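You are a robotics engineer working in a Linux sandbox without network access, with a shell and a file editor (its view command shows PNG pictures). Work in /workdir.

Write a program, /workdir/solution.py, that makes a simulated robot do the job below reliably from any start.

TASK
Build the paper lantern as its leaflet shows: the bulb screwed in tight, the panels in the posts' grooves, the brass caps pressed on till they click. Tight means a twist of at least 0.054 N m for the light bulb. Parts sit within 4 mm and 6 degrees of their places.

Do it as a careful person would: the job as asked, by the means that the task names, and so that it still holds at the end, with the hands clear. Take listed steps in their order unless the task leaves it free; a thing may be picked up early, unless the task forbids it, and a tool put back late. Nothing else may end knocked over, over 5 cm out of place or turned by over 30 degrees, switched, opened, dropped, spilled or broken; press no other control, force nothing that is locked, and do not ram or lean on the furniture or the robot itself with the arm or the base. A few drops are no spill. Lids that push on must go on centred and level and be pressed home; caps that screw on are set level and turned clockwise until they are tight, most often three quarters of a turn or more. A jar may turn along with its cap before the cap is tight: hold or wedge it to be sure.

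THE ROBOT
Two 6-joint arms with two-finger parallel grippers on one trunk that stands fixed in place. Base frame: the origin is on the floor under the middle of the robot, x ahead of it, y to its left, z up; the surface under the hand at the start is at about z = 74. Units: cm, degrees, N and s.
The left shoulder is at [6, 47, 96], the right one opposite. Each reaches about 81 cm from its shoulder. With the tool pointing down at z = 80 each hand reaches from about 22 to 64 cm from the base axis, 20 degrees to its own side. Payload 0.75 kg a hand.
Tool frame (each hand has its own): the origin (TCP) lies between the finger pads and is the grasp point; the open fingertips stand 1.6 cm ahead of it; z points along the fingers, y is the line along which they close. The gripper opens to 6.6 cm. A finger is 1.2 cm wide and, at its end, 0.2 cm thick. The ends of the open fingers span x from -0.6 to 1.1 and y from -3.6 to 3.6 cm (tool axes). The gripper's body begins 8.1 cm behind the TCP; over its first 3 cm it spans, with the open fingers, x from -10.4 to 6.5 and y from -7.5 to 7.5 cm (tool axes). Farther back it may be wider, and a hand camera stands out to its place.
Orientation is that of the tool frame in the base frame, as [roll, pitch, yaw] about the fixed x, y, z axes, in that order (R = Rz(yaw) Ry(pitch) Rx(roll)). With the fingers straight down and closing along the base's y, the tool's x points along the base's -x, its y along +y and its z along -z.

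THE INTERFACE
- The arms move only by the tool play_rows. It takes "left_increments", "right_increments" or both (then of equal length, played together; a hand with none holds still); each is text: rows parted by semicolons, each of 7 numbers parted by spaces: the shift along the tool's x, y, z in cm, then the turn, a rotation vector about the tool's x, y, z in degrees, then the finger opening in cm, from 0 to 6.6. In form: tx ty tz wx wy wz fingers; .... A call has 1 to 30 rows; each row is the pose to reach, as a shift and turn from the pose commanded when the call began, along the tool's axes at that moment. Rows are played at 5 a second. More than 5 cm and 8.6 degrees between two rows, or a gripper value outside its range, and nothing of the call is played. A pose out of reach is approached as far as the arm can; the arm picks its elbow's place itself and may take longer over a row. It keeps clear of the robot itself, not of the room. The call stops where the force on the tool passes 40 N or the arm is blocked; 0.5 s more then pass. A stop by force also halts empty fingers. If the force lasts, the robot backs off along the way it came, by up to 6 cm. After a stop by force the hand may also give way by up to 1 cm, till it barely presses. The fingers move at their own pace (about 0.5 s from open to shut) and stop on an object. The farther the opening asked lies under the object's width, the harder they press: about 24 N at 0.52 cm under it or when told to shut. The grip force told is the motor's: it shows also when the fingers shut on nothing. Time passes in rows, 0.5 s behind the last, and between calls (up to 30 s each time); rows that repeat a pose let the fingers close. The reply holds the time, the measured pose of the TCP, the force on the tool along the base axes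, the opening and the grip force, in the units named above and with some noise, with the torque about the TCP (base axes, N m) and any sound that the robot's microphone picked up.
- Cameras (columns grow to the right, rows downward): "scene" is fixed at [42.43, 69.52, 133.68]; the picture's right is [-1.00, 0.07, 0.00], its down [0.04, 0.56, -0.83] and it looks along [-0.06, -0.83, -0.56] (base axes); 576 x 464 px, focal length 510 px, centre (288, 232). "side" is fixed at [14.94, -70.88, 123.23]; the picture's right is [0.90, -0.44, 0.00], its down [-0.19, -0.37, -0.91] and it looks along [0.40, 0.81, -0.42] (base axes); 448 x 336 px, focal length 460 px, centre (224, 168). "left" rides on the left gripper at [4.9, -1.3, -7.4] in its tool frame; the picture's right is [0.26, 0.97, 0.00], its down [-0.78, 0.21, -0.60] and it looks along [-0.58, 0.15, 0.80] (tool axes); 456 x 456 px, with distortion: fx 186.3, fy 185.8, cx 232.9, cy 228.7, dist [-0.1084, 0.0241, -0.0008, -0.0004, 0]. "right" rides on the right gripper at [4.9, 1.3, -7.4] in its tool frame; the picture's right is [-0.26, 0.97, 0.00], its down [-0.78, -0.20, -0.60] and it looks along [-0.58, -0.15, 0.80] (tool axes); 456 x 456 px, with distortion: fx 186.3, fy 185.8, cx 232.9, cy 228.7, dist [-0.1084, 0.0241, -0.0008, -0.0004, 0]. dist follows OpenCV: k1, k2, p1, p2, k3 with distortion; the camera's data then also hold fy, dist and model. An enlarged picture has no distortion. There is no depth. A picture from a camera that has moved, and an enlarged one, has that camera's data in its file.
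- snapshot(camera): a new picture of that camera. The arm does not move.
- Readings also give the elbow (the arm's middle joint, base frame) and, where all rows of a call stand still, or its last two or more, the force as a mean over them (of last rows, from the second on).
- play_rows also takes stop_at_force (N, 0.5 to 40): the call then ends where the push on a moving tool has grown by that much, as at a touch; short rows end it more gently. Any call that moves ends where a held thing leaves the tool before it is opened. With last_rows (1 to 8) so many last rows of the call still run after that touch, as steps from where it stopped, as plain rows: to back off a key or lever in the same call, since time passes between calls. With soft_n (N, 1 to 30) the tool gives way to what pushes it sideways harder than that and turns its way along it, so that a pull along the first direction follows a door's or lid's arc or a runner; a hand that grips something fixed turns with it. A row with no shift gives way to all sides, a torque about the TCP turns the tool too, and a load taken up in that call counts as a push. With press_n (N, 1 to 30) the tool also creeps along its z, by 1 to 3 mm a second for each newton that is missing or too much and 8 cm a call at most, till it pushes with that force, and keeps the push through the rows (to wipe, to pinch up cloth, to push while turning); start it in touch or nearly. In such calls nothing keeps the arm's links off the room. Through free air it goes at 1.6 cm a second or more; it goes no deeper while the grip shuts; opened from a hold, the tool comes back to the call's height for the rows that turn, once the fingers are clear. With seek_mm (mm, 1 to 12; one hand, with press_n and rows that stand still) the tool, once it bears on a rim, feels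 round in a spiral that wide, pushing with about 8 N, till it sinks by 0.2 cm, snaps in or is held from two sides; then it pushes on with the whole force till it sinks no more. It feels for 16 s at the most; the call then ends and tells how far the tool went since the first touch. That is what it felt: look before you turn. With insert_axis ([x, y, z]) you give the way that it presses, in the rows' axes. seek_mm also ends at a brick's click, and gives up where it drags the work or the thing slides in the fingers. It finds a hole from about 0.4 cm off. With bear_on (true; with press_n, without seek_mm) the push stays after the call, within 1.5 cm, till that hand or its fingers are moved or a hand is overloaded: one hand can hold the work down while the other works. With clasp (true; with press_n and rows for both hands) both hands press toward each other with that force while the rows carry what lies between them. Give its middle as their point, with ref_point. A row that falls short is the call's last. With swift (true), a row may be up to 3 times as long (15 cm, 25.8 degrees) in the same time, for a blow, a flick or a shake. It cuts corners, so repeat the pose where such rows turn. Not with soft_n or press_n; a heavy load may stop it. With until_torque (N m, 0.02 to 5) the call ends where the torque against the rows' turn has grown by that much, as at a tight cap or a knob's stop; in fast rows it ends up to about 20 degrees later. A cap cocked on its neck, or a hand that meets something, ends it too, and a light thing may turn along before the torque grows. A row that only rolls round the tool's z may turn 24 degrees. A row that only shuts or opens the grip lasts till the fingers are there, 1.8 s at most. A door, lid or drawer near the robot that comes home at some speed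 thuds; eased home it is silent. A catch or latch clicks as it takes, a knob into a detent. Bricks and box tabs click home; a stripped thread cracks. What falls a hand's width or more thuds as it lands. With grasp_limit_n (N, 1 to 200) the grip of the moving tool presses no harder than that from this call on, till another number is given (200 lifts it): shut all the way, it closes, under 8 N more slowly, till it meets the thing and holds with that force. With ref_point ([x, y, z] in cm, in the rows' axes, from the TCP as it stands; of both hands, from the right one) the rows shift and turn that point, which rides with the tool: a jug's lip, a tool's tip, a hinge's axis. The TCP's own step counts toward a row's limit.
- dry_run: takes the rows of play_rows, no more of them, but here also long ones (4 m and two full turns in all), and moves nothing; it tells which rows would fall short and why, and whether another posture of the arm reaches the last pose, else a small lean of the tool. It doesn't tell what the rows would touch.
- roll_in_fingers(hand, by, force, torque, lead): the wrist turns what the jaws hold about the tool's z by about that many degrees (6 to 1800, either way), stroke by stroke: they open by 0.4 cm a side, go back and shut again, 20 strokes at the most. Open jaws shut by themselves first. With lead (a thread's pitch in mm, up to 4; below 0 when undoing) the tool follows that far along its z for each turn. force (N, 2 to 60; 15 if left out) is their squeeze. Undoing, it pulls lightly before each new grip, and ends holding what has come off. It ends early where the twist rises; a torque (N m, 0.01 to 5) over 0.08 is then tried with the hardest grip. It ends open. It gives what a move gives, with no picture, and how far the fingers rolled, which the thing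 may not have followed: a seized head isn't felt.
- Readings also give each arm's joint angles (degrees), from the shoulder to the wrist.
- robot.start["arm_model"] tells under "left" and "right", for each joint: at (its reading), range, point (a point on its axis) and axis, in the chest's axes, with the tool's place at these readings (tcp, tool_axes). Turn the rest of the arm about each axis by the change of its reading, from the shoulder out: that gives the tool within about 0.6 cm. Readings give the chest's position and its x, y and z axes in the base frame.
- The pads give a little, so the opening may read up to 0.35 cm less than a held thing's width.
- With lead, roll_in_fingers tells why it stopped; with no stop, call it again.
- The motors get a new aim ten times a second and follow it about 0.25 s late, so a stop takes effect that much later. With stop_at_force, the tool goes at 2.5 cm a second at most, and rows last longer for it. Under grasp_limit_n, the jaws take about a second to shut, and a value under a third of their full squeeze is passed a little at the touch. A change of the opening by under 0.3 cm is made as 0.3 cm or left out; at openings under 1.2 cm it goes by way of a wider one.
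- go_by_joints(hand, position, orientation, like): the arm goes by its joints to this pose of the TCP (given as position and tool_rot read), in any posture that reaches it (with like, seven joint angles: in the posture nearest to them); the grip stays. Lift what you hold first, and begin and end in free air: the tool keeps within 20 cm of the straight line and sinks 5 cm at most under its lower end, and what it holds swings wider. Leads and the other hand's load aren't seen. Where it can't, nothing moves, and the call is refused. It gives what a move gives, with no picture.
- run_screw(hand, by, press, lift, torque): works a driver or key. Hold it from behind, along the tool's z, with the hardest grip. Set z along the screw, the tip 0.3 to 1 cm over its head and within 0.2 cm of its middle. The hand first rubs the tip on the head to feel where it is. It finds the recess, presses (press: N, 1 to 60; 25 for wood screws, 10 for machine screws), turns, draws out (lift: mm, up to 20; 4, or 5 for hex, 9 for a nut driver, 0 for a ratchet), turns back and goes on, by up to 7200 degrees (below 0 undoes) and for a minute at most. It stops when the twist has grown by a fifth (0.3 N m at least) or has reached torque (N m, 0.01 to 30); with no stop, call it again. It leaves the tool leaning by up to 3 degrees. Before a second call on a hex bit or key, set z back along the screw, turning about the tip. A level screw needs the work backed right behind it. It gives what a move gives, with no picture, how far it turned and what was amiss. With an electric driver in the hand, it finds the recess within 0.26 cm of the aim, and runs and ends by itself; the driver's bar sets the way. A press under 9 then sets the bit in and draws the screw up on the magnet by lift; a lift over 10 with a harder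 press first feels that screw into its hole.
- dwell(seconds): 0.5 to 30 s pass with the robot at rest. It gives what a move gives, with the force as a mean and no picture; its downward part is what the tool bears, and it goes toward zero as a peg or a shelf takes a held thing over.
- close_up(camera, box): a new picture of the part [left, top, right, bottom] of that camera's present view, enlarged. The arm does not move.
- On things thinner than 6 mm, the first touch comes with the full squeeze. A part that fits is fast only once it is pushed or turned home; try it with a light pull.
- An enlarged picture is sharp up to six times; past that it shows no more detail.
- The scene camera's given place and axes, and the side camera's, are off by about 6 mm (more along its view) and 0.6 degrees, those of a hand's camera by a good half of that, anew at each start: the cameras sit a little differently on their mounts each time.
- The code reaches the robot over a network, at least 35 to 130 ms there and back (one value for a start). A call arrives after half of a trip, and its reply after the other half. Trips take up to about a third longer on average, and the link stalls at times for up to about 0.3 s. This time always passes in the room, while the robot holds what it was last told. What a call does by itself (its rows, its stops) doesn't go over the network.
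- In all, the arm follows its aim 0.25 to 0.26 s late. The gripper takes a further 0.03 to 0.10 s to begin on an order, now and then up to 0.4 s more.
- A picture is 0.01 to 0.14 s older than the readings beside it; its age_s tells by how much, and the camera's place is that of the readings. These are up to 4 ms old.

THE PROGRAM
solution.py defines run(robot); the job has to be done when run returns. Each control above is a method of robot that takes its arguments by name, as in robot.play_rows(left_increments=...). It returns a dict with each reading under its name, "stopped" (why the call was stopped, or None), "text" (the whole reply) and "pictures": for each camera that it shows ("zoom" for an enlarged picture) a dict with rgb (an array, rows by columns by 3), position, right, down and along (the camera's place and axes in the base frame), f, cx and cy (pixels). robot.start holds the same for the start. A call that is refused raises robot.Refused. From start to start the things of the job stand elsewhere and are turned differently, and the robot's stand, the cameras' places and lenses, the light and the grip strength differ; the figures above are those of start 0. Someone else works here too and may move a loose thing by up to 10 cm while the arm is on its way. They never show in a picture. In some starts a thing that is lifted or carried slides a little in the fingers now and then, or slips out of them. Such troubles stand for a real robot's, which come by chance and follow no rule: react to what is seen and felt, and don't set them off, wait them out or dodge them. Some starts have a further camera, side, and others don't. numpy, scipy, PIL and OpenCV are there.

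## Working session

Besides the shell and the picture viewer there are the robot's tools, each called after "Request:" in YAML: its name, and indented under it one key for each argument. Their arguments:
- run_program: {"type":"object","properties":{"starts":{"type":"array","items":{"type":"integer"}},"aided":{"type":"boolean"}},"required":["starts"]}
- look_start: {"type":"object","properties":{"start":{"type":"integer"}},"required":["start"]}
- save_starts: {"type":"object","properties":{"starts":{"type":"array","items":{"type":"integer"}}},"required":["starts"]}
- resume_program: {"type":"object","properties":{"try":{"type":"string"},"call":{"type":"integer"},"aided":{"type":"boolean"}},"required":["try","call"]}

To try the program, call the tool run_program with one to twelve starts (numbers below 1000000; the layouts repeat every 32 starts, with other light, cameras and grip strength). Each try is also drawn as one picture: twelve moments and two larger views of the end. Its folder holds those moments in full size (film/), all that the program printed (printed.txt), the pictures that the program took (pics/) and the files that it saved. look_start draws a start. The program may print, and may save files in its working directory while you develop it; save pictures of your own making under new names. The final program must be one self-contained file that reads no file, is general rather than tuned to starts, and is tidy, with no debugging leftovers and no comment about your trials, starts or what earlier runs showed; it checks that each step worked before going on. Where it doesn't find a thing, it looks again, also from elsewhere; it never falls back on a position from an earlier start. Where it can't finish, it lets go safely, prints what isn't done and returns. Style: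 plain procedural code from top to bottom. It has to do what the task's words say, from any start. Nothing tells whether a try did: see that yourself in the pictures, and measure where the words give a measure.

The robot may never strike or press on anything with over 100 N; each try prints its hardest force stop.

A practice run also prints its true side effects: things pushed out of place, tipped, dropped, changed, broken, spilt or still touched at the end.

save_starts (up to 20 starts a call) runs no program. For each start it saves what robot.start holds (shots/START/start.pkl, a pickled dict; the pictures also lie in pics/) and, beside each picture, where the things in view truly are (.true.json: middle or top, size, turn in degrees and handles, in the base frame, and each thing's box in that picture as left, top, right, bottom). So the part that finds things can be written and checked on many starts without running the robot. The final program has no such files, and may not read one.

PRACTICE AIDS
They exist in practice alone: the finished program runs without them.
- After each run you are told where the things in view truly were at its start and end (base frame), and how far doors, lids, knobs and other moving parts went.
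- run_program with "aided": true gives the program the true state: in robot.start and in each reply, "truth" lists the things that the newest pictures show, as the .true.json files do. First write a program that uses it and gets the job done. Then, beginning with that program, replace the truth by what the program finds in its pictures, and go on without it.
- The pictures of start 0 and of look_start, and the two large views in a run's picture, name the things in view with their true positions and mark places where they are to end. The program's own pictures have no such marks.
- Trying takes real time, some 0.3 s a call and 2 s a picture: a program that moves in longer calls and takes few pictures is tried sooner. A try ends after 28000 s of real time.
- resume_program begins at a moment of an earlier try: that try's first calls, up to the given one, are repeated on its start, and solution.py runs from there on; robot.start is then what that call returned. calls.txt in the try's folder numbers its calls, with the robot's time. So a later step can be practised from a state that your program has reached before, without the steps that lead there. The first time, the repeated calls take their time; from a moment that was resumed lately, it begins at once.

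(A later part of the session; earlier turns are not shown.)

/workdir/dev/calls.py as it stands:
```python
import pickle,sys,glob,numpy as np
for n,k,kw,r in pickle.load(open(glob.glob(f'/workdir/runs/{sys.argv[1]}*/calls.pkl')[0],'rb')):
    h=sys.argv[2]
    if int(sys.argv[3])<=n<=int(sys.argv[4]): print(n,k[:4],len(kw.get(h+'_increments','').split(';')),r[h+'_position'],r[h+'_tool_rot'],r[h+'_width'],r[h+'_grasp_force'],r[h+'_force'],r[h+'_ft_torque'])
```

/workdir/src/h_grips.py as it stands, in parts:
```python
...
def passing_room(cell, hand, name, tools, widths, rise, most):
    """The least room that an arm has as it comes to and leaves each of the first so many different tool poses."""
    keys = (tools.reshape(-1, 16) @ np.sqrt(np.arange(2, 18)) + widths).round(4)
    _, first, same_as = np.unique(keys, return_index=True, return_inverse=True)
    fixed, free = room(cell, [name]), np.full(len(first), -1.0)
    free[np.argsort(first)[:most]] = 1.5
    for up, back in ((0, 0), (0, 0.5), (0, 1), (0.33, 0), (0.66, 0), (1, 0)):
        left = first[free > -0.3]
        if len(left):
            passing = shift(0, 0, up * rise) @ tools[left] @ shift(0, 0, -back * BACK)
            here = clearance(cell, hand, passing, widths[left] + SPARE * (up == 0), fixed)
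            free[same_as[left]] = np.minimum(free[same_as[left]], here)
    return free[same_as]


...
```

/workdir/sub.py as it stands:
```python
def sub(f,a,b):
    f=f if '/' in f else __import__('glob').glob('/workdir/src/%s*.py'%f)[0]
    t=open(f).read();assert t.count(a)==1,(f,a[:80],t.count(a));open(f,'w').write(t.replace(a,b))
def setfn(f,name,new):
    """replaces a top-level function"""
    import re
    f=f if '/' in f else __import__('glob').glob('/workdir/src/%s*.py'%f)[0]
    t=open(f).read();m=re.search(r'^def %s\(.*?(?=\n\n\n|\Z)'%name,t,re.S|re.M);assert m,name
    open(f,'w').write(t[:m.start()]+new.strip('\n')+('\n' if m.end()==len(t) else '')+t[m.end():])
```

```bash
cd /workdir && cat > /tmp/ed27.py <<'E'
from sub import *
sub('h_','''    keys = (tools.reshape(-1, 16) @ np.sqrt(np.arange(2, 18)) + widths).round(4)
    _, first, same_as = np.unique(keys, return_index=True, return_inverse=True)
''','''    keys = (tools.reshape(-1, 16) @ np.sin(np.arange(1, 17) ** 2) + widths).round(10)
    _, first, same_as = np.unique(keys, return_index=True, return_inverse=True)
''')
E
PYTHONPATH=/workdir python3 /tmp/ed27.py; python3 dev/calls.py 035_start33 right 123 134; sed -n 211,217p runs/035_start33/log.txt | cut -c1-150; ./vw 035_start33 2 500 124 134; awk '/===== fit_next bulb/{p=1} /===== screw/{p=0} p' runs/035_start79/log.txt | cut -c1-150 | head -90
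```

```text
123 play 25 [30.65, -39.5, 79.53] [175.5, -29.2, 74.3] 4.36 0.1 [2.8, 0.8, -1.1] [0.23, 0.0, 0.01]
125 play 3 [30.97, -38.89, 78.25] [175.4, -27.5, 73.6] 4.36 0.1 [-2.9, -0.2, 3.0] [0.2, 0.03, 0.1]
126 play 7 [31.13, -38.59, 77.26] [174.6, -27.7, 74.2] 4.29 0.1 [-2.1, -2.1, 4.9] [-0.04, -0.14, -0.07]
127 go_b 1 [31.15, -38.55, 77.31] [174.6, -27.7, 74.2] 4.06 0.1 [0.0, -0.7, 0.6] [0.1, 0.02, 0.11]
128 play 3 [31.21, -38.55, 77.2] [173.7, -27.8, 74.9] 4.29 0.1 [-1.6, -0.1, 3.7] [-0.16, -0.14, -0.08]
129 go_b 1 [31.32, -38.53, 77.29] [173.6, -28.0, 74.7] 4.36 0.1 [0.7, -1.6, 0.7] [0.18, 0.01, 0.1]
130 play 2 [31.35, -38.53, 77.19] [173.1, -28.1, 75.1] 4.29 0.1 [-1.6, -1.9, 3.2] [0.05, -0.13, -0.07]
131 go_b 1 [31.44, -38.51, 77.26] [172.9, -28.1, 74.9] 4.36 0.1 [0.0, -0.4, 0.5] [0.17, -0.01, 0.11]
132 play 3 [31.36, -38.52, 77.26] [172.8, -28.3, 75.5] 3.33 10.5 [-2.8, -0.5, 2.2] [-0.16, 0.05, -0.02]
133 play 13 [31.31, -38.47, 81.64] [173.0, -28.4, 75.5] 3.33 11.0 [-0.1, 1.0, -4.4] [-0.11, -0.08, -0.1]
[122 254s] pick_up right bulb lean -30 az 67 at [-0.15  0.    4.42] [ 33.16 -33.55  74.82] yaw -107.9 tilt 79.6
[124 264s]    see 124 right bulb q0.61 n229 s4 WIDER [-0.13  0.28  0.02] [ 0.6 -1.9  0.1]
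[126 267s]    reply play_rows stopped in row 6 (right hand): the force on the tool passed its limit at 54 N (the readings are from after the stop); th
[128 269s]    reply play_rows stopped in row 3 (right hand): the force on the tool passed its limit at 50 N (the readings are from after the stop); th
[130 272s]    reply play_rows stopped in row 2 (right hand): the force on the tool passed its limit at 59 N (the readings are from after the stop); th
[134 277s]    see 134 right bulb q0.59 n195 s1  [ 0.09 -0.32 -0.09] [-3.9 -0.6  1.6]
[134 277s]   -> line_up None sd 0.171 mm [ 332.3 -335.7  790.8] deg [ 70.3  48.4 -81.7]
[92 229s] ===== fit_next bulb
[92 229s] pick_up left bulb lean 30 az -4 at [-0.5   0.01  5.33] [62.38  3.   74.81] yaw 156.9 tilt 80.1
[94 240s]    see 94 left bulb q0.75 n216 s25  [0.03 0.2  0.29] [ 1.  -1.  -0.1]
[99 247s]    see 99 scene bulb q0.59 n161 s4  [ 0.15  0.1  -0.17] [ 1.5 -5.3  0.2]
[99 247s]   -> line_up None sd 0.214 mm [624.   26.6 794.1] deg [-95.3  22.4 127.2]
[99 247s]   -> pick_up width 3.51
[99 247s] put_down left [53.84 -6.6  74.82] yaw 90.0 tilt 79.0
[100 247s]    see 100 side base q0.65 n544 s8  [-0.05 -0.05 -0.06] [ 0.  -0.   0.1]
[101 247s]    see 101 side frame q0.75 n573 s5  [ 0.02 -0.02 -0.02] [-0.1  0.1  0. ]
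[102 247s]    see 102 scene cap 2 q0.76 n80 s1  [-0.01 -0.    0.03] [ 0.1 -0.1 -0. ]
[104 258s]    see 104 left bulb q0.82 n192 s18  [-0.15 -0.13  0.21] [-3.5  5.   2.3]
[104 258s]   -> line_up None sd 0.162 mm [538.6 -63.3 792.5] deg [-66.1  64.5  76.5]
[105 260s]   -> hover mm [1.8 1.  1.3] deg [ 0.1 -0.3  0.1]
[106 261s]   -> ease_in mm [-0.1 -0.5  2. ] deg [ 0.1 -0.4 -0.8] F [-0. -0. -1.] read [-9.1  7.6  1.8]
[106 261s] let_go left bulb [53.89 -6.41 74.87] yaw 89.9 tilt 78.6 lean 30 az -69
[109 264s]    see 109 left bulb q0.80 n215 s1  [-0.05 -0.1   0.19] [-0.2  0.1 -0.3]
[109 264s] pick_up right bulb lean 41 az 78 at [-0.5  -0.02  5.36] [53.9  -6.42 74.83] yaw 90.2 tilt 79.0
[112 284s]    see 112 right bulb q0.70 n267 s5 WIDER [-0.38  0.15 -0.56] [ 1.1  1.4 -0.8]
[117 291s]    see 117 right bulb q0.62 n224 s0  [0.01 0.01 0.06] [ 0.2 -0.2  0.3]
[117 291s]   -> line_up None sd 0.169 mm [535.5 -70.7 790.4] deg [-61.6  62.8  72.6]
[117 291s]   -> pick_up width 3.53
[117 291s] put_down right [32.77 -9.04 74.86] yaw 30.0 tilt 79.0
[118 291s]    see 118 scene base q0.69 n399 s1  [ 0.  0. -0.] [-0.  0.  0.]
[119 291s]    see 119 scene cap 1 q0.73 n72 s1  [0.   0.02 0.01] [-0.5  0.5  0. ]
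[120 291s]    see 120 scene cap 3 q0.80 n67 s0  [-0.   -0.01 -0.  ] [ 0. -0. -0.]
[121 291s]    see 121 scene cap 4 q0.77 n90 s0  [0.01 0.01 0.01] [ 0.  0. -0.]
[123 304s]    see 123 right bulb q0.74 n232 s0  [ 0.  0. -0.] [ 0.1  0.  -0.4]
[123 304s]   -> line_up None sd 0.137 mm [327.6 -91.5 793.1] deg [-21.2  77.   24.6]
[124 306s]   -> hover mm [-0.7  0.1 -0.7] deg [-0.2  0.  -0.2]
[125 308s]   -> ease_in mm [-0.1  0.4 -0.5] deg [ 0.  -0.1 -0.1] F [-0. -0. -1.] read [-3.7 -4.4  3.1]
[125 308s] let_go right bulb [32.71 -9.03 74.87] yaw 30.0 tilt 78.9 lean 41 az 19
[128 310s]    see 128 right bulb q0.73 n245 s3  [-0.17  0.09 -0.03] [-0.6  1.3  0.1]
[128 310s] pick_up right bulb lean -10 az -149 at [-0.27  0.    5.72] [32.64 -9.09 74.88] yaw 30.6 tilt 80.5
[130 317s]    see 130 right bulb q0.58 n211 s10  [-0.22 -0.04  0.23] [-0.2 -0.4 -0.1]
[135 324s]    see 135 right bulb q0.72 n178 s1  [ 0.35  0.04 -0.02] [ 0.  -3.5  0.3]
[135 324s]   -> line_up None sd 0.125 mm [327.8 -91.8 789.9] deg [-20.8  75.1  26.1]
[135 324s]   -> pick_up width 3.38
[137 330s]    see 137 right base q0.79 n479 s6  [-0.09 -0.08 -0.28] [-0.3  0.2  0.1]
[137 330s]    see 137 right bulb q0.58 n107 s1  [ 0.07 -0.07 -0.  ] [-0.4 -0.2 -0.3]
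[137 330s]   -> line_up base sd 0.048 mm [ 1.9  0.7 80. ] deg [-0.2 -0.7 89.5]
[138 332s]   -> hover mm [ 0.8  0.3 -0.7] deg [-0.1 -0.1  0. ]
[139 333s]   -> ease_in mm [-0.8 -0.5  0.3] deg [-0.3  0.4  0.1] F [-0. -0. -2.] read [ -7.  -10.5   9.4]
[140 333s]    see 140 right base q0.59 n476 s20  [ 0.21  0.24 -0.16] [-0.1 -0.1 -0.9]
[140 333s]    see 140 right bulb q0.65 n85 s8  [-0.43  0.05  0.12] [ 1.   6.2 -0.1]
[140 333s]   -> line_up base sd 0.091 mm [-2.  -7.6 41.9] deg [-4.7  5.6 90.8]
[141 335s]   -> ease_in mm [-0.2  0.4 -1.9] deg [0.1 0.4 0.3] F [0. 0. 0.] read [ 5.2  7.4 -6. ]
[143 339s]    see 143 left base q0.68 n345 s10  [-0.13 -0.44  0.05] [-0.1 -0.1  1. ]
[143 339s]    see 143 left bulb q0.74 n74 s1  [0.48 0.03 0.01] [-0.4 -2.  -1.8]
[144 339s]    see 144 right base q0.70 n517 s10  [-0.2   0.03  0.06] [0.1 0.1 0. ]
[144 339s]    see 144 right bulb q0.65 n106 s3 WIDER [-0.2  -0.18 -0.04] [-1.5 -2.2 -3.8]
[144 339s]   -> line_up base sd 0.045 mm [ 2.8  4.  65.3] deg [ 2.5 -4.1 82.5]
[146 343s]   -> hover mm [-0.3 -0.1 -1.5] deg [ 0.2  0.2 -0.1]
[147 344s]   -> ease_in mm [-1.7 -0.3  0.6] deg [-0.2  0.8  0.1] F [-0. -0. -2.] read [ -8.8 -10.1  10.3]
[148 344s]    see 148 right base q0.65 n588 s3  [-0.06 -0.02  0.03] [-0.1 -0.  -0.6]
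[148 344s]    see 148 right bulb q0.74 n85 s13  [-0.62  0.07  0.12] [ 0.7  8.6 -0.1]
[148 344s]   -> line_up base sd 0.086 mm [ 0.4 -7.6 40.5] deg [-7.   7.7 90.3]
[149 347s]   -> ease_in mm [-0.3  1.6 -0.4] deg [0.3 0.1 0.1] F [0. 0. 0.] read [ 4.3  4.5 -3.5]
[150 347s]    see 150 left base q0.67 n354 s2  [ 0.07  0.02 -0.02] [ 0.  -0.   0.6]
[150 347s]    see 150 left bulb q0.74 n76 s1  [0.68 0.08 0.2 ] [ 0.4 -5.  -0.2]
[151 347s]    see 151 right base q0.66 n449 s10  [-0.06  0.   -0.15] [-0.1 -0.1 -0. ]
[151 347s]    see 151 right bulb q0.57 n106 s14  [-0.1  -0.02  0.04] [ 0.5 -0.3 -0.5]
[151 347s]   -> line_up base sd 0.028 mm [-2.5  5.6 70.1] deg [ 5.4 -3.1 88.8]
[152 350s]   -> hover mm [ 0.2 -0.5  0.3] deg [ 0.2 -0.1 -0.1]
[153 351s]   -> ease_in mm [-1.6 -0.2  0.2] deg [-0.1  0.6  0.5] F [-0. -0. -2.] read [ -9.3 -12.8  10.8]
[154 351s]    see 154 right base q0.69 n563 s14  [ 0.11  0.24 -0.11] [-0.  -0.1 -0.5]
[154 351s]    see 154 right bulb q0.76 n82 s3  [-0.09  0.04 -0.1 ] [ 0.5 -1.3  0.2]
[154 351s]   -> line_up base sd 0.091 mm [-1.2 -4.9 39. ] deg [ 1.  -0.2 91.1]
[155 353s]   -> ease_in mm [ 0.5 -2.8  0.6] deg [-0.4 -0.3 -0.1] F [0. 0. 0.] read [ 4.9  3.9 -5.6]
[156 353s]    see 156 left base q0.69 n366 s6  [-0.09 -0.24 -0.  ] [ 0.  -0.   0.6]
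[156 353s]    see 156 left bulb q0.74 n74 s0  [0.46 0.01 0.1 ] [-0.5 -1.5 -0.1]
[157 353s]    see 157 right base q0.71 n514 s1  [-0.03 -0.02 -0.01] [-0. -0. -0.]
[157 353s]    see 157 right bulb q0.77 n103 s3 WIDER [-0.52  0.03  0.06] [1.  4.1 1.4]
[157 353s]   -> line_up base sd 0.044 mm [ 3.5  2.2 70.7] deg [-1.6  1.9 90.6]
[160 358s]   -> hover mm [0.4 0.1 0.4] deg [ 0.1 -0.1  0.1]
[161 359s]   -> ease_in mm [-1.2 -0.5  0.5] deg [-0.   0.4  0.1] F [-0. -0. -2.] read [-6.6 -7.9  9.6]
[162 359s]    see 162 right base q0.74 n577 s15  [ 0.17  0.31 -0.04] [ 0.  -0.1 -0.6]
[162 359s]    see 162 right bulb q0.71 n86 s3  [-0.43  0.08  0.05] [ 0.9  4.  -0.4]
[162 359s]   -> line_up base sd 0.090 mm [-1.7 -8.6 40.2] deg [-2.7  4.3 90.3]
[163 361s]   -> ease_in mm [-1.1 -0.8 -3.9] deg [0.1 0.3 0.1] F [0. 0. 0.] read [ 5.8  5.6 -5.3]
[164 361s]    see 164 left base q0.66 n358 s8  [-0.11 -0.28  0.  ] [ 0.  -0.   0.7]
[164 361s]    see 164 left bulb q0.70 n74 s1  [0.6  0.   0.01] [-0.2 -4.1 -3.3]
[165 361s]    see 165 right base q0.68 n505 s3  [-0.06 -0.01 -0.03] [0.  0.  0.1]
[165 361s]    see 165 right bulb q0.60 n105 s23  [-0.15 -0.05 -0.02] [ 0.1 -0.6 -2.4]
[165 361s]   -> line_up base sd 0.028 mm [ 2.5  6.2 64.1] deg [ 3.7 -3.3 83.3]
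[166 364s]   -> hover mm [ 0.8  0.3 -0.9] deg [-0.2 -0.1  0. ]
[167 366s]   -> ease_in mm [-2.1 -0.2 -0.1] deg [-0.   0.6  0.2] F [-0. -0. -2.] read [-5.3 -6.1  9. ]
[168 366s]    see 168 right base q0.70 n505 s11  [ 0.07  0.22 -0.08] [-0.  -0.1 -0.8]
[168 366s]    see 168 right bulb q0.73 n84 s2  [-0.3   0.03  0.06] [ 0.2  3.1 -0.2]
[168 366s]   -> line_up base sd 0.089 mm [-0.6 -7.2 40.1] deg [-2.6  3.  90.8]
[169 368s]   -> ease_in mm [-0.9 -1.4 -2.2] deg [0.1 0.1 0.2] F [0. 0. 0.] read [ 5.7  6.7 -5.5]
```

View /tmp/m.png

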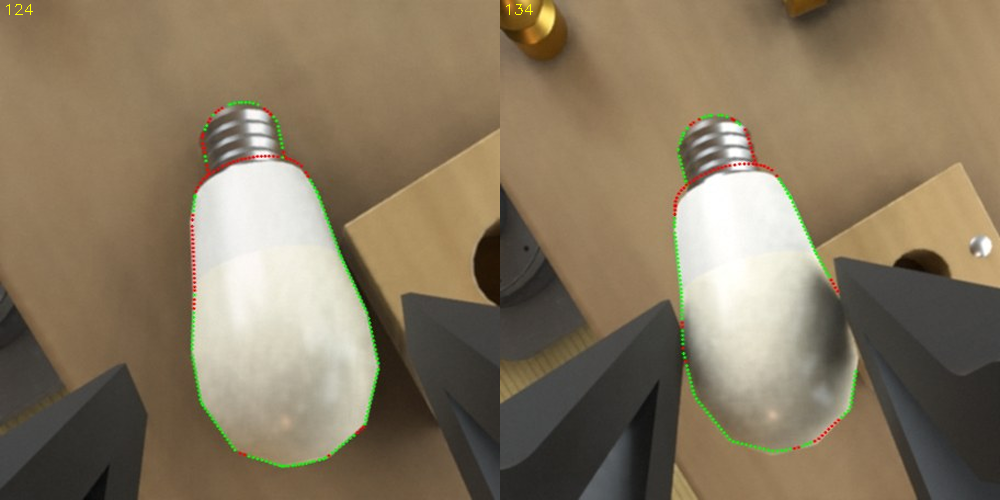

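```bash
cd /workdir && ./vw 035_start79 3 430 137 140 143 148 154 162; awk '/^\[169 /{p=1} /===== screw/{p=0} p' runs/035_start79/log.txt | cut -c1-150 | head -30; grep -n "SOCKET_TOP\|BULB_PROFILE\|\"bulb\"" src/b_shapes.py | cut -c1-220
```

```text
[169 368s]   -> ease_in mm [-0.9 -1.4 -2.2] deg [0.1 0.1 0.2] F [0. 0. 0.] read [ 5.7  6.7 -5.5]
[169 368s] !! Trouble: the bulb does not go into its socket.
[171 370s]    see 171 right base q0.77 n381 s20  [-0.21 -0.29  0.  ] [0.1 0.5 0.3]
[171 370s]    see 171 right bulb q0.65 n108 s0  [-0.07 -0.04  0.01] [-0.2  0.6 -0.3]
[171 370s]   -> line_up base sd 0.045 mm [ 2.3  1.  76.5] deg [-0.9  0.5 74.2]
[172 371s]   -> hover mm [-0.   1.3 -0.5] deg [-0.  0.  0.]
[173 372s]   -> ease_in mm [-1.  -0.5 -0.3] deg [ 0.3  0.2 -0. ] F [-0. -0. -2.] read [ -9.2 -12.5   8.7]
[174 372s]    see 174 right base q0.64 n505 s4  [-0.   -0.18  0.04] [ 0.  -0.1  0.3]
[174 372s]    see 174 right bulb q0.71 n87 s2  [-0.3  -0.01  0.05] [ 0.1  3.  -0.3]
[174 372s]   -> line_up base sd 0.080 mm [-0.4 -2.2 38.7] deg [-1.8  3.1 74.3]
[174 372s] let_go right bulb [40.49  6.07 77.87] yaw 73.0 tilt 3.3 lean 74 az 85
[177 376s]    see 177 left base q0.64 n374 s26  [ 0.01  0.25 -0.  ] [ 0.  -0.   0.6]
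[177 376s]    see 177 left bulb q0.77 n79 s3  [0.03 0.07 0.16] [-1.3  0.   0.6]
[177 376s]   -> is_seated bulb 0 True mm [-0.6  0.5  1.6] deg [-1.1 -0.8 75.6]
[177 376s] CHECKPOINT fit_next 1
9:BASE_TOP, HOLE_FLOOR, SOCKET_TOP = 2.8, 0.8, 4.78
54:    lines = prism(7.0 * CORNERS, 0.035, 2.71) + circle(0, 0, SOCKET_TOP, 0.935)
57:    socket = [(1.59, BASE_TOP), (1.59, SOCKET_TOP - 0.05), (0.9, SOCKET_TOP - 0.05)]
58:    return make_shape(lines, [block(7, 7, 0, BASE_TOP - 0.03)], socket, [block(1.5, 1.5, BASE_TOP, SOCKET_TOP)])
119:          "cap": cap_shape(), "bulb": bulb_shape(), "racks": racks_shape()}
```

View /tmp/m.png

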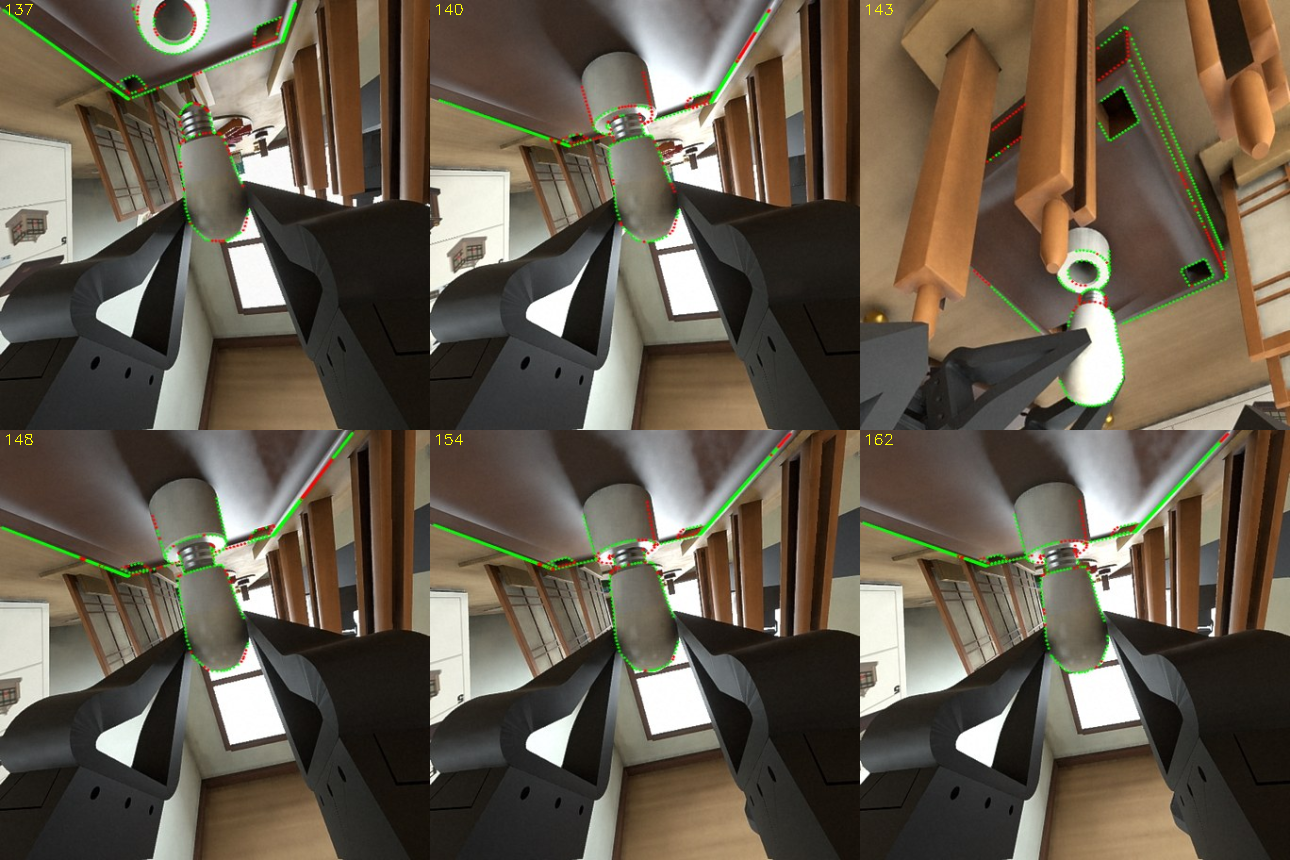

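```bash
cd /workdir && wc -l src/* && cat src/e_motion.py
```

```text
   180 src/a_geometry.py
   162 src/b_shapes.py
   231 src/c_edges.py
   188 src/d_estimate.py
   251 src/e_motion.py
   210 src/f_looking.py
   418 src/g_finding.py
   195 src/h_grips.py
   260 src/i_handling.py
   360 src/j_steps.py
   258 src/k_site.py
   180 src/l_job.py
  2893 total


# ---------------------------------------------------------------- keeping clear of things

FAR = 6.0
GROUND = [(np.eye(4), np.array([((20, -120, 60), (120, 120, TABLE - 0.01))])),
          (np.eye(4), np.array([((-30, -70, 70), (18.5, 70, 84))]))]


def box_list(bodies):
    """The poses of the middles of all the bodies' boxes, and their half sizes."""
    return (np.concatenate([pose[..., None, :, :] @ shift(*boxes.mean(1).T) for pose, boxes in bodies], -3),
            np.concatenate([(boxes[:, 1] - boxes[:, 0]) / 2 for _, boxes in bodies]))


def gaps(moving, fixed, far=FAR):
    """For each of the moving bodies' stacked poses, their distance from the fixed boxes (by separating axes)."""
    (a, half_a), (b, half_b) = box_list(moving), fixed
    local = ((a[:, :, None, None, :3, 3] - b[:, None, :3, 3]) @ b[:, :3, :3])[..., 0, :]
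    rough = np.linalg.norm(np.maximum(np.abs(local) - half_b, 0), axis=-1) - np.linalg.norm(half_a, axis=1)[:, None]
    n, k, m = np.nonzero(rough < far)
    own = np.swapaxes(a[n, k, :3, :3], 1, 2) @ b[m, :3, :3]
    square = np.broadcast_to(np.eye(3), own.shape)
    axes = unit(np.concatenate([square, own, np.cross(square[:, :, None], own[:, None] + 1e-7).reshape(-1, 9, 3)], 1))
    apart = (np.abs(axes @ local[n, k, m, :, None]) - np.abs(axes) @ half_b[m, :, None]
             - np.abs(axes @ np.swapaxes(own, 1, 2)) @ half_a[k, :, None])
    result = np.full(len(a), far)
    np.minimum.at(result, n, apart.max(1)[:, 0])
    return result


def grown(bodies, margin):
    return [(pose, boxes + np.array([[-margin], [margin]])) for pose, boxes in bodies]


def holder_of(cell, name):
    while name is not None and name not in HANDS:
        name = cell["parents"][name]
    return name


def arm_at(cell, hand, q, opening=None):
    """The bodies of an arm at these joint angles, with the part that it holds."""
    arm, links = cell["arms"][hand], link_poses(shoulder(cell, hand), q)
    bodies = arm_bodies(hand, links, arm["width"] if opening is None else opening)
    return bodies + [(links[6] @ cell["poses"][name], shape_of(name)["boxes"]) for name in [arm["holds"]] if name]


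def loose_bodies(cell, without=()):
    return [(pose_of(cell, name), shape_of(name)["boxes"]) for name in parts(cell)
            if name not in without and cell["parents"][name] not in without and not holder_of(cell, name)]


def room(cell, without=(), more=()):
    """The boxes of everything but the arms."""
    return box_list(GROUND + cell["scenery"] + cell["ceiling"] + loose_bodies(cell, without) + list(more))


def other_arm(cell, hand):
    return grown(arm_at(cell, OTHER[hand], joints(cell, OTHER[hand])), 2.0)


# ---------------------------------------------------------------- finding a way

JOINT_REACH = np.array([45, 45, 35, 20, 22, 12])


def finely(way, step=1.0):
    """More postures along a way through the joints' space, so that no part of the arm goes far between two."""
    way = np.asarray(way)
    along = np.r_[0, np.cumsum(np.linalg.norm(np.diff(way, axis=0) * JOINT_REACH, axis=1) + 1e-6)]
    places = np.union1d(along, np.arange(0, along[-1], step))
    return np.stack([np.interp(places, along, joint) for joint in way.T], 1)


def straight_way(cell, hand, start, end):
    count = int(np.linalg.norm(start[:3, 3] - end[:3, 3]) / 0.7) + 3
    return posture(shoulder(cell, hand), between(start, end, np.linspace(0, 1, count)))


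def find_way(cell, hand, goal, margin, fixed):
    """Postures that lead to the goal with a margin, which may be less near tight ends. None if there are none."""
    base, rng = shoulder(cell, hand), cell["random"]
    ends = np.array([joints(cell, hand), goal])
    tools = forward(base, ends)
    tight = gaps(arm_at(cell, hand, ends), fixed)

    def clear(qs):
        from_ends = np.linalg.norm((qs[:, None] - ends) * JOINT_REACH, axis=2)
        needed = np.minimum(margin, (tight - 0.15 + 0.1 * from_ends).min(1))
        return gaps(arm_at(cell, hand, qs), fixed, margin + 0.1) >= needed

    if clear(finely(ends, 1.5)).all():
        return ends
    beside = [shift(0, 0, up) @ tools @ shift(0, 0, -back) for up in (0, 3, 7, 12, 18) for back in (0, 3, 8)][1:]
    around = (ends[0] + rng.uniform(size=(90, 1)) * (ends[1] - ends[0])
              + DEG * rng.normal((0, -18, 0, 0, 0, 0), (14, 14, 18, 20, 22, 22), (90, 6)))
    nodes = np.clip(np.concatenate([posture(base, np.concatenate(beside)), around]), *JOINT_RANGE)
    nodes = np.concatenate([ends, nodes[clear(nodes)]])
    cost = np.linalg.norm((nodes[:, None] - nodes) * JOINT_REACH, axis=2) + 4
    checked = set()
    for _ in range(500):
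        before = dijkstra(cost, indices=0, return_predecessors=True)[1]
        if before[1] < 0:
            break
        route = [1]
        while route[0]:
            route.insert(0, before[route[0]])
        for a, b in zip(route, route[1:]):
            if (a, b) not in checked and not clear(finely(nodes[[a, b]], 1.5)).all():
                cost[a, b] = cost[b, a] = np.inf
                break
            checked.add((a, b))
        else:
            return nodes[route]
    return None


# ---------------------------------------------------------------- moving
# A joint trails its command: by its friction, in the direction that it last turned, and by what it
# sags. Both grow with the lever of the hand's weight. What is left over is learned on the spot as a trim.

FRICTION = DEG * np.array([[0.11, 0.03, 0.2, 0.17, 0.22, 0.12], [0, 0.016, 0.0075, 0, 0, 0]])
SAG = DEG * np.array([[0, 0.18, 0, 0, 0, 0], [0, 0.027, 0.013, 0.06, 0.03, 0]])
STIFFNESS = np.array([43, 265, 227, 10.4, 37, 10.4]) * 100
PARKED = {"left": DEG * np.array([-55, -45, 105, 0, 100, 0]), "right": DEG * np.array([55, -45, 105, 0, 100, 0])}


def torques(links, point, force):
    return np.r_[force, np.cross(point, force)] @ joint_twists(links)


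def give(cell, hand, links, force):
    """How far the joints give way when the hand exerts a force at the foot of what it holds, or at its tips."""
    held = cell["arms"][hand]["holds"]
    return torques(links, apply(links[6], cell["poses"][held][:3, 3] if held else TIPS), force) / STIFFNESS


def aim_for(cell, hand, q):
    """The command that brings an arm to a true posture."""
    arm, links = cell["arms"][hand], link_poses(shoulder(cell, hand), q)
    levers = torques(links, apply(links[6], (0, 0, -12)), Z)
    lag = arm["way"] * (FRICTION[0] + FRICTION[1] * np.abs(levers)) + SAG[0] + SAG[1] * levers
    return q - joints(cell, hand) + arm["read"] + lag + arm["trim"] + give(cell, hand, links, arm["lift"] * Z)


def play(cell, hand, aims, opening=None, **options):
    """Sends rows that command these joint angles. Gives the robot's last reply."""
    arm = cell["arms"][hand]
    if opening is not None:
        arm["opening"] = opening
    for first in range(0, len(aims), 30):
        chunk = np.clip(aims[first:first + 30], *JOINT_ENDS)
        steps = inverse(forward(SHOULDER[hand], arm["aim"])) @ forward(SHOULDER[hand], chunk)
        rows = [np.r_[to_twist(step) / (1, 1, 1, DEG, DEG, DEG), arm["opening"]] for step in steps]
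        text = "; ".join(" ".join(f"{value:.4f}" for value in row) for row in rows)
        reply = note(cell, cell["robot"].play_rows(**{hand + "_increments": text}, **options))
        arm["aim"] = chunk[-1]
        reply["stopped"] = reply["stopped"] or "out of reach" in reply["text"]
        if reply["stopped"]:
            restate_aim(cell, hand)
        if arm["holds"] and arm["width"] < 0.2:
            name, arm["holds"], arm["lift"] = arm["holds"], None, 0
            lose(cell, name)
            raise RuntimeError(f"{name} is no longer in the hand")
        if reply["stopped"]:
            break
    return reply


def restate_aim(cell, hand):
    """After the robot has moved or stopped by itself, commands the pose at which the hand is."""
    arm = cell["arms"][hand]
    arm.update(trim=np.zeros(6), way=np.zeros(6), goal=joints(cell, hand))
    arm["aim"] = np.clip(aim_for(cell, hand, arm["goal"]), *JOINT_ENDS)
    tool = forward(SHOULDER[hand], arm["aim"])
    angles = np.insert(arm["aim"] * JOINT_SIGN[hand] / DEG, 2, 0)
    try:
        note(cell, cell["robot"].go_by_joints(hand=hand, position=tool[:3, 3].tolist(), like=angles.tolist(),
                                              orientation=Rotation.from_matrix(tool[:3, :3]).as_euler("xyz", True).tolist()))
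    except cell["robot"].Refused:
        pass


def follow(cell, hand, way, pace=3.0, hold=0, **options):
    """Moves along a way of true postures, by about pace cm a row. Gives the robot's last reply."""
    arm = cell["arms"][hand]
    way = finely(way, 0.5)
    aims, arm["goal"] = [arm["aim"]], way[-1]
    for before, q in zip(way, way[1:]):
        arm["way"] = np.clip(arm["way"] + (q - before) / (0.05 * DEG), -1, 1)
        arm["trim"] = arm["trim"] * np.exp(-np.abs(q - before).max() / (30 * DEG))
        aims.append(aim_for(cell, hand, q))
    tools = forward(SHOULDER[hand], np.array(aims))
    steps = np.abs(np.diff(aims, axis=0)).max(1) / (2.0 * DEG)
    for k, step in enumerate(inverse(tools[:-1]) @ tools[1:]):
        twist = to_twist(step)
        steps[k] = max(steps[k], np.linalg.norm(twist[:3]), np.linalg.norm(twist[3:]) / (1.8 * DEG)) + 1e-9
    along = np.r_[0, np.cumsum(steps)]
    count = int(along[-1] / pace) + 1
    share = np.arange(1, count + 1) / count
    places = np.r_[share - 0.5 * np.sin(2 * np.pi * share) / (2 * np.pi), np.ones(hold)] * along[-1]
    return play(cell, hand, np.stack([np.interp(places, along, joint) for joint in np.array(aims).T], 1), **options)


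def go_straight(cell, hand, pose, pace=1.5, **options):
    return follow(cell, hand, straight_way(cell, hand, pose_of(cell, hand), pose), pace, **options)


def push(cell, hand, steps, pace=0.8, **options):
    """Goes on from the last goal through tool poses, each with a force that the hand exerts if it is held there."""
    qs = [posture(shoulder(cell, hand), tool) for tool, _ in steps]
    way = [q + give(cell, hand, link_poses(shoulder(cell, hand), q), force) for q, (_, force) in zip(qs, steps)]
    return follow(cell, hand, [cell["arms"][hand]["goal"]] + way, pace, **options)


def borne(cell, hand):
    """Whether something pushes the hand up harder than the joints' friction explains."""
    return cell["arms"][hand]["force"][2] > 9


def settle(cell, hand, pose, tolerance=0.2, point=(0, 0, 0), tries=4):
    """Brings a point of the tool, in free air, to where it is with the tool at this pose."""
    arm, goal = cell["arms"][hand], posture(shoulder(cell, hand), pose)
    go_straight(cell, hand, pose, 1.2)
    for _ in range(tries):
        if np.linalg.norm(apply(pose_of(cell, hand), point) - apply(pose, point)) < tolerance or borne(cell, hand):
            break
        miss = goal - joints(cell, hand)
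        arm["trim"] = arm["trim"] + np.clip(0.5 * miss, -0.5 * DEG, 0.5 * DEG)
        follow(cell, hand, [joints(cell, hand), goal], 1.5)


def set_fingers(cell, hand, opening, **options):
    return play(cell, hand, np.array([cell["arms"][hand]["aim"]] * 3), opening, **options)


def travel(cell, hand, goal, pace=3.0, **options):
    """Goes to a posture round all that is known. Tells whether the hand got there."""
    for margin in (2.5, 1.6, 1.0):
        way = find_way(cell, hand, goal, margin, room(cell, more=other_arm(cell, hand)))
        if way is not None:
            return not follow(cell, hand, way, pace * min(1, margin / 2), **options)["stopped"]
    return False


def make_room(cell, hand, postures):
    """Parks the other arm if this one, on its way through these postures, would come near it."""
    way = finely(np.concatenate([[joints(cell, hand)], postures]), 4.0)
    if gaps(arm_at(cell, hand, way), box_list(other_arm(cell, hand))).min() < 3:
        travel(cell, OTHER[hand], PARKED[OTHER[hand]])
```

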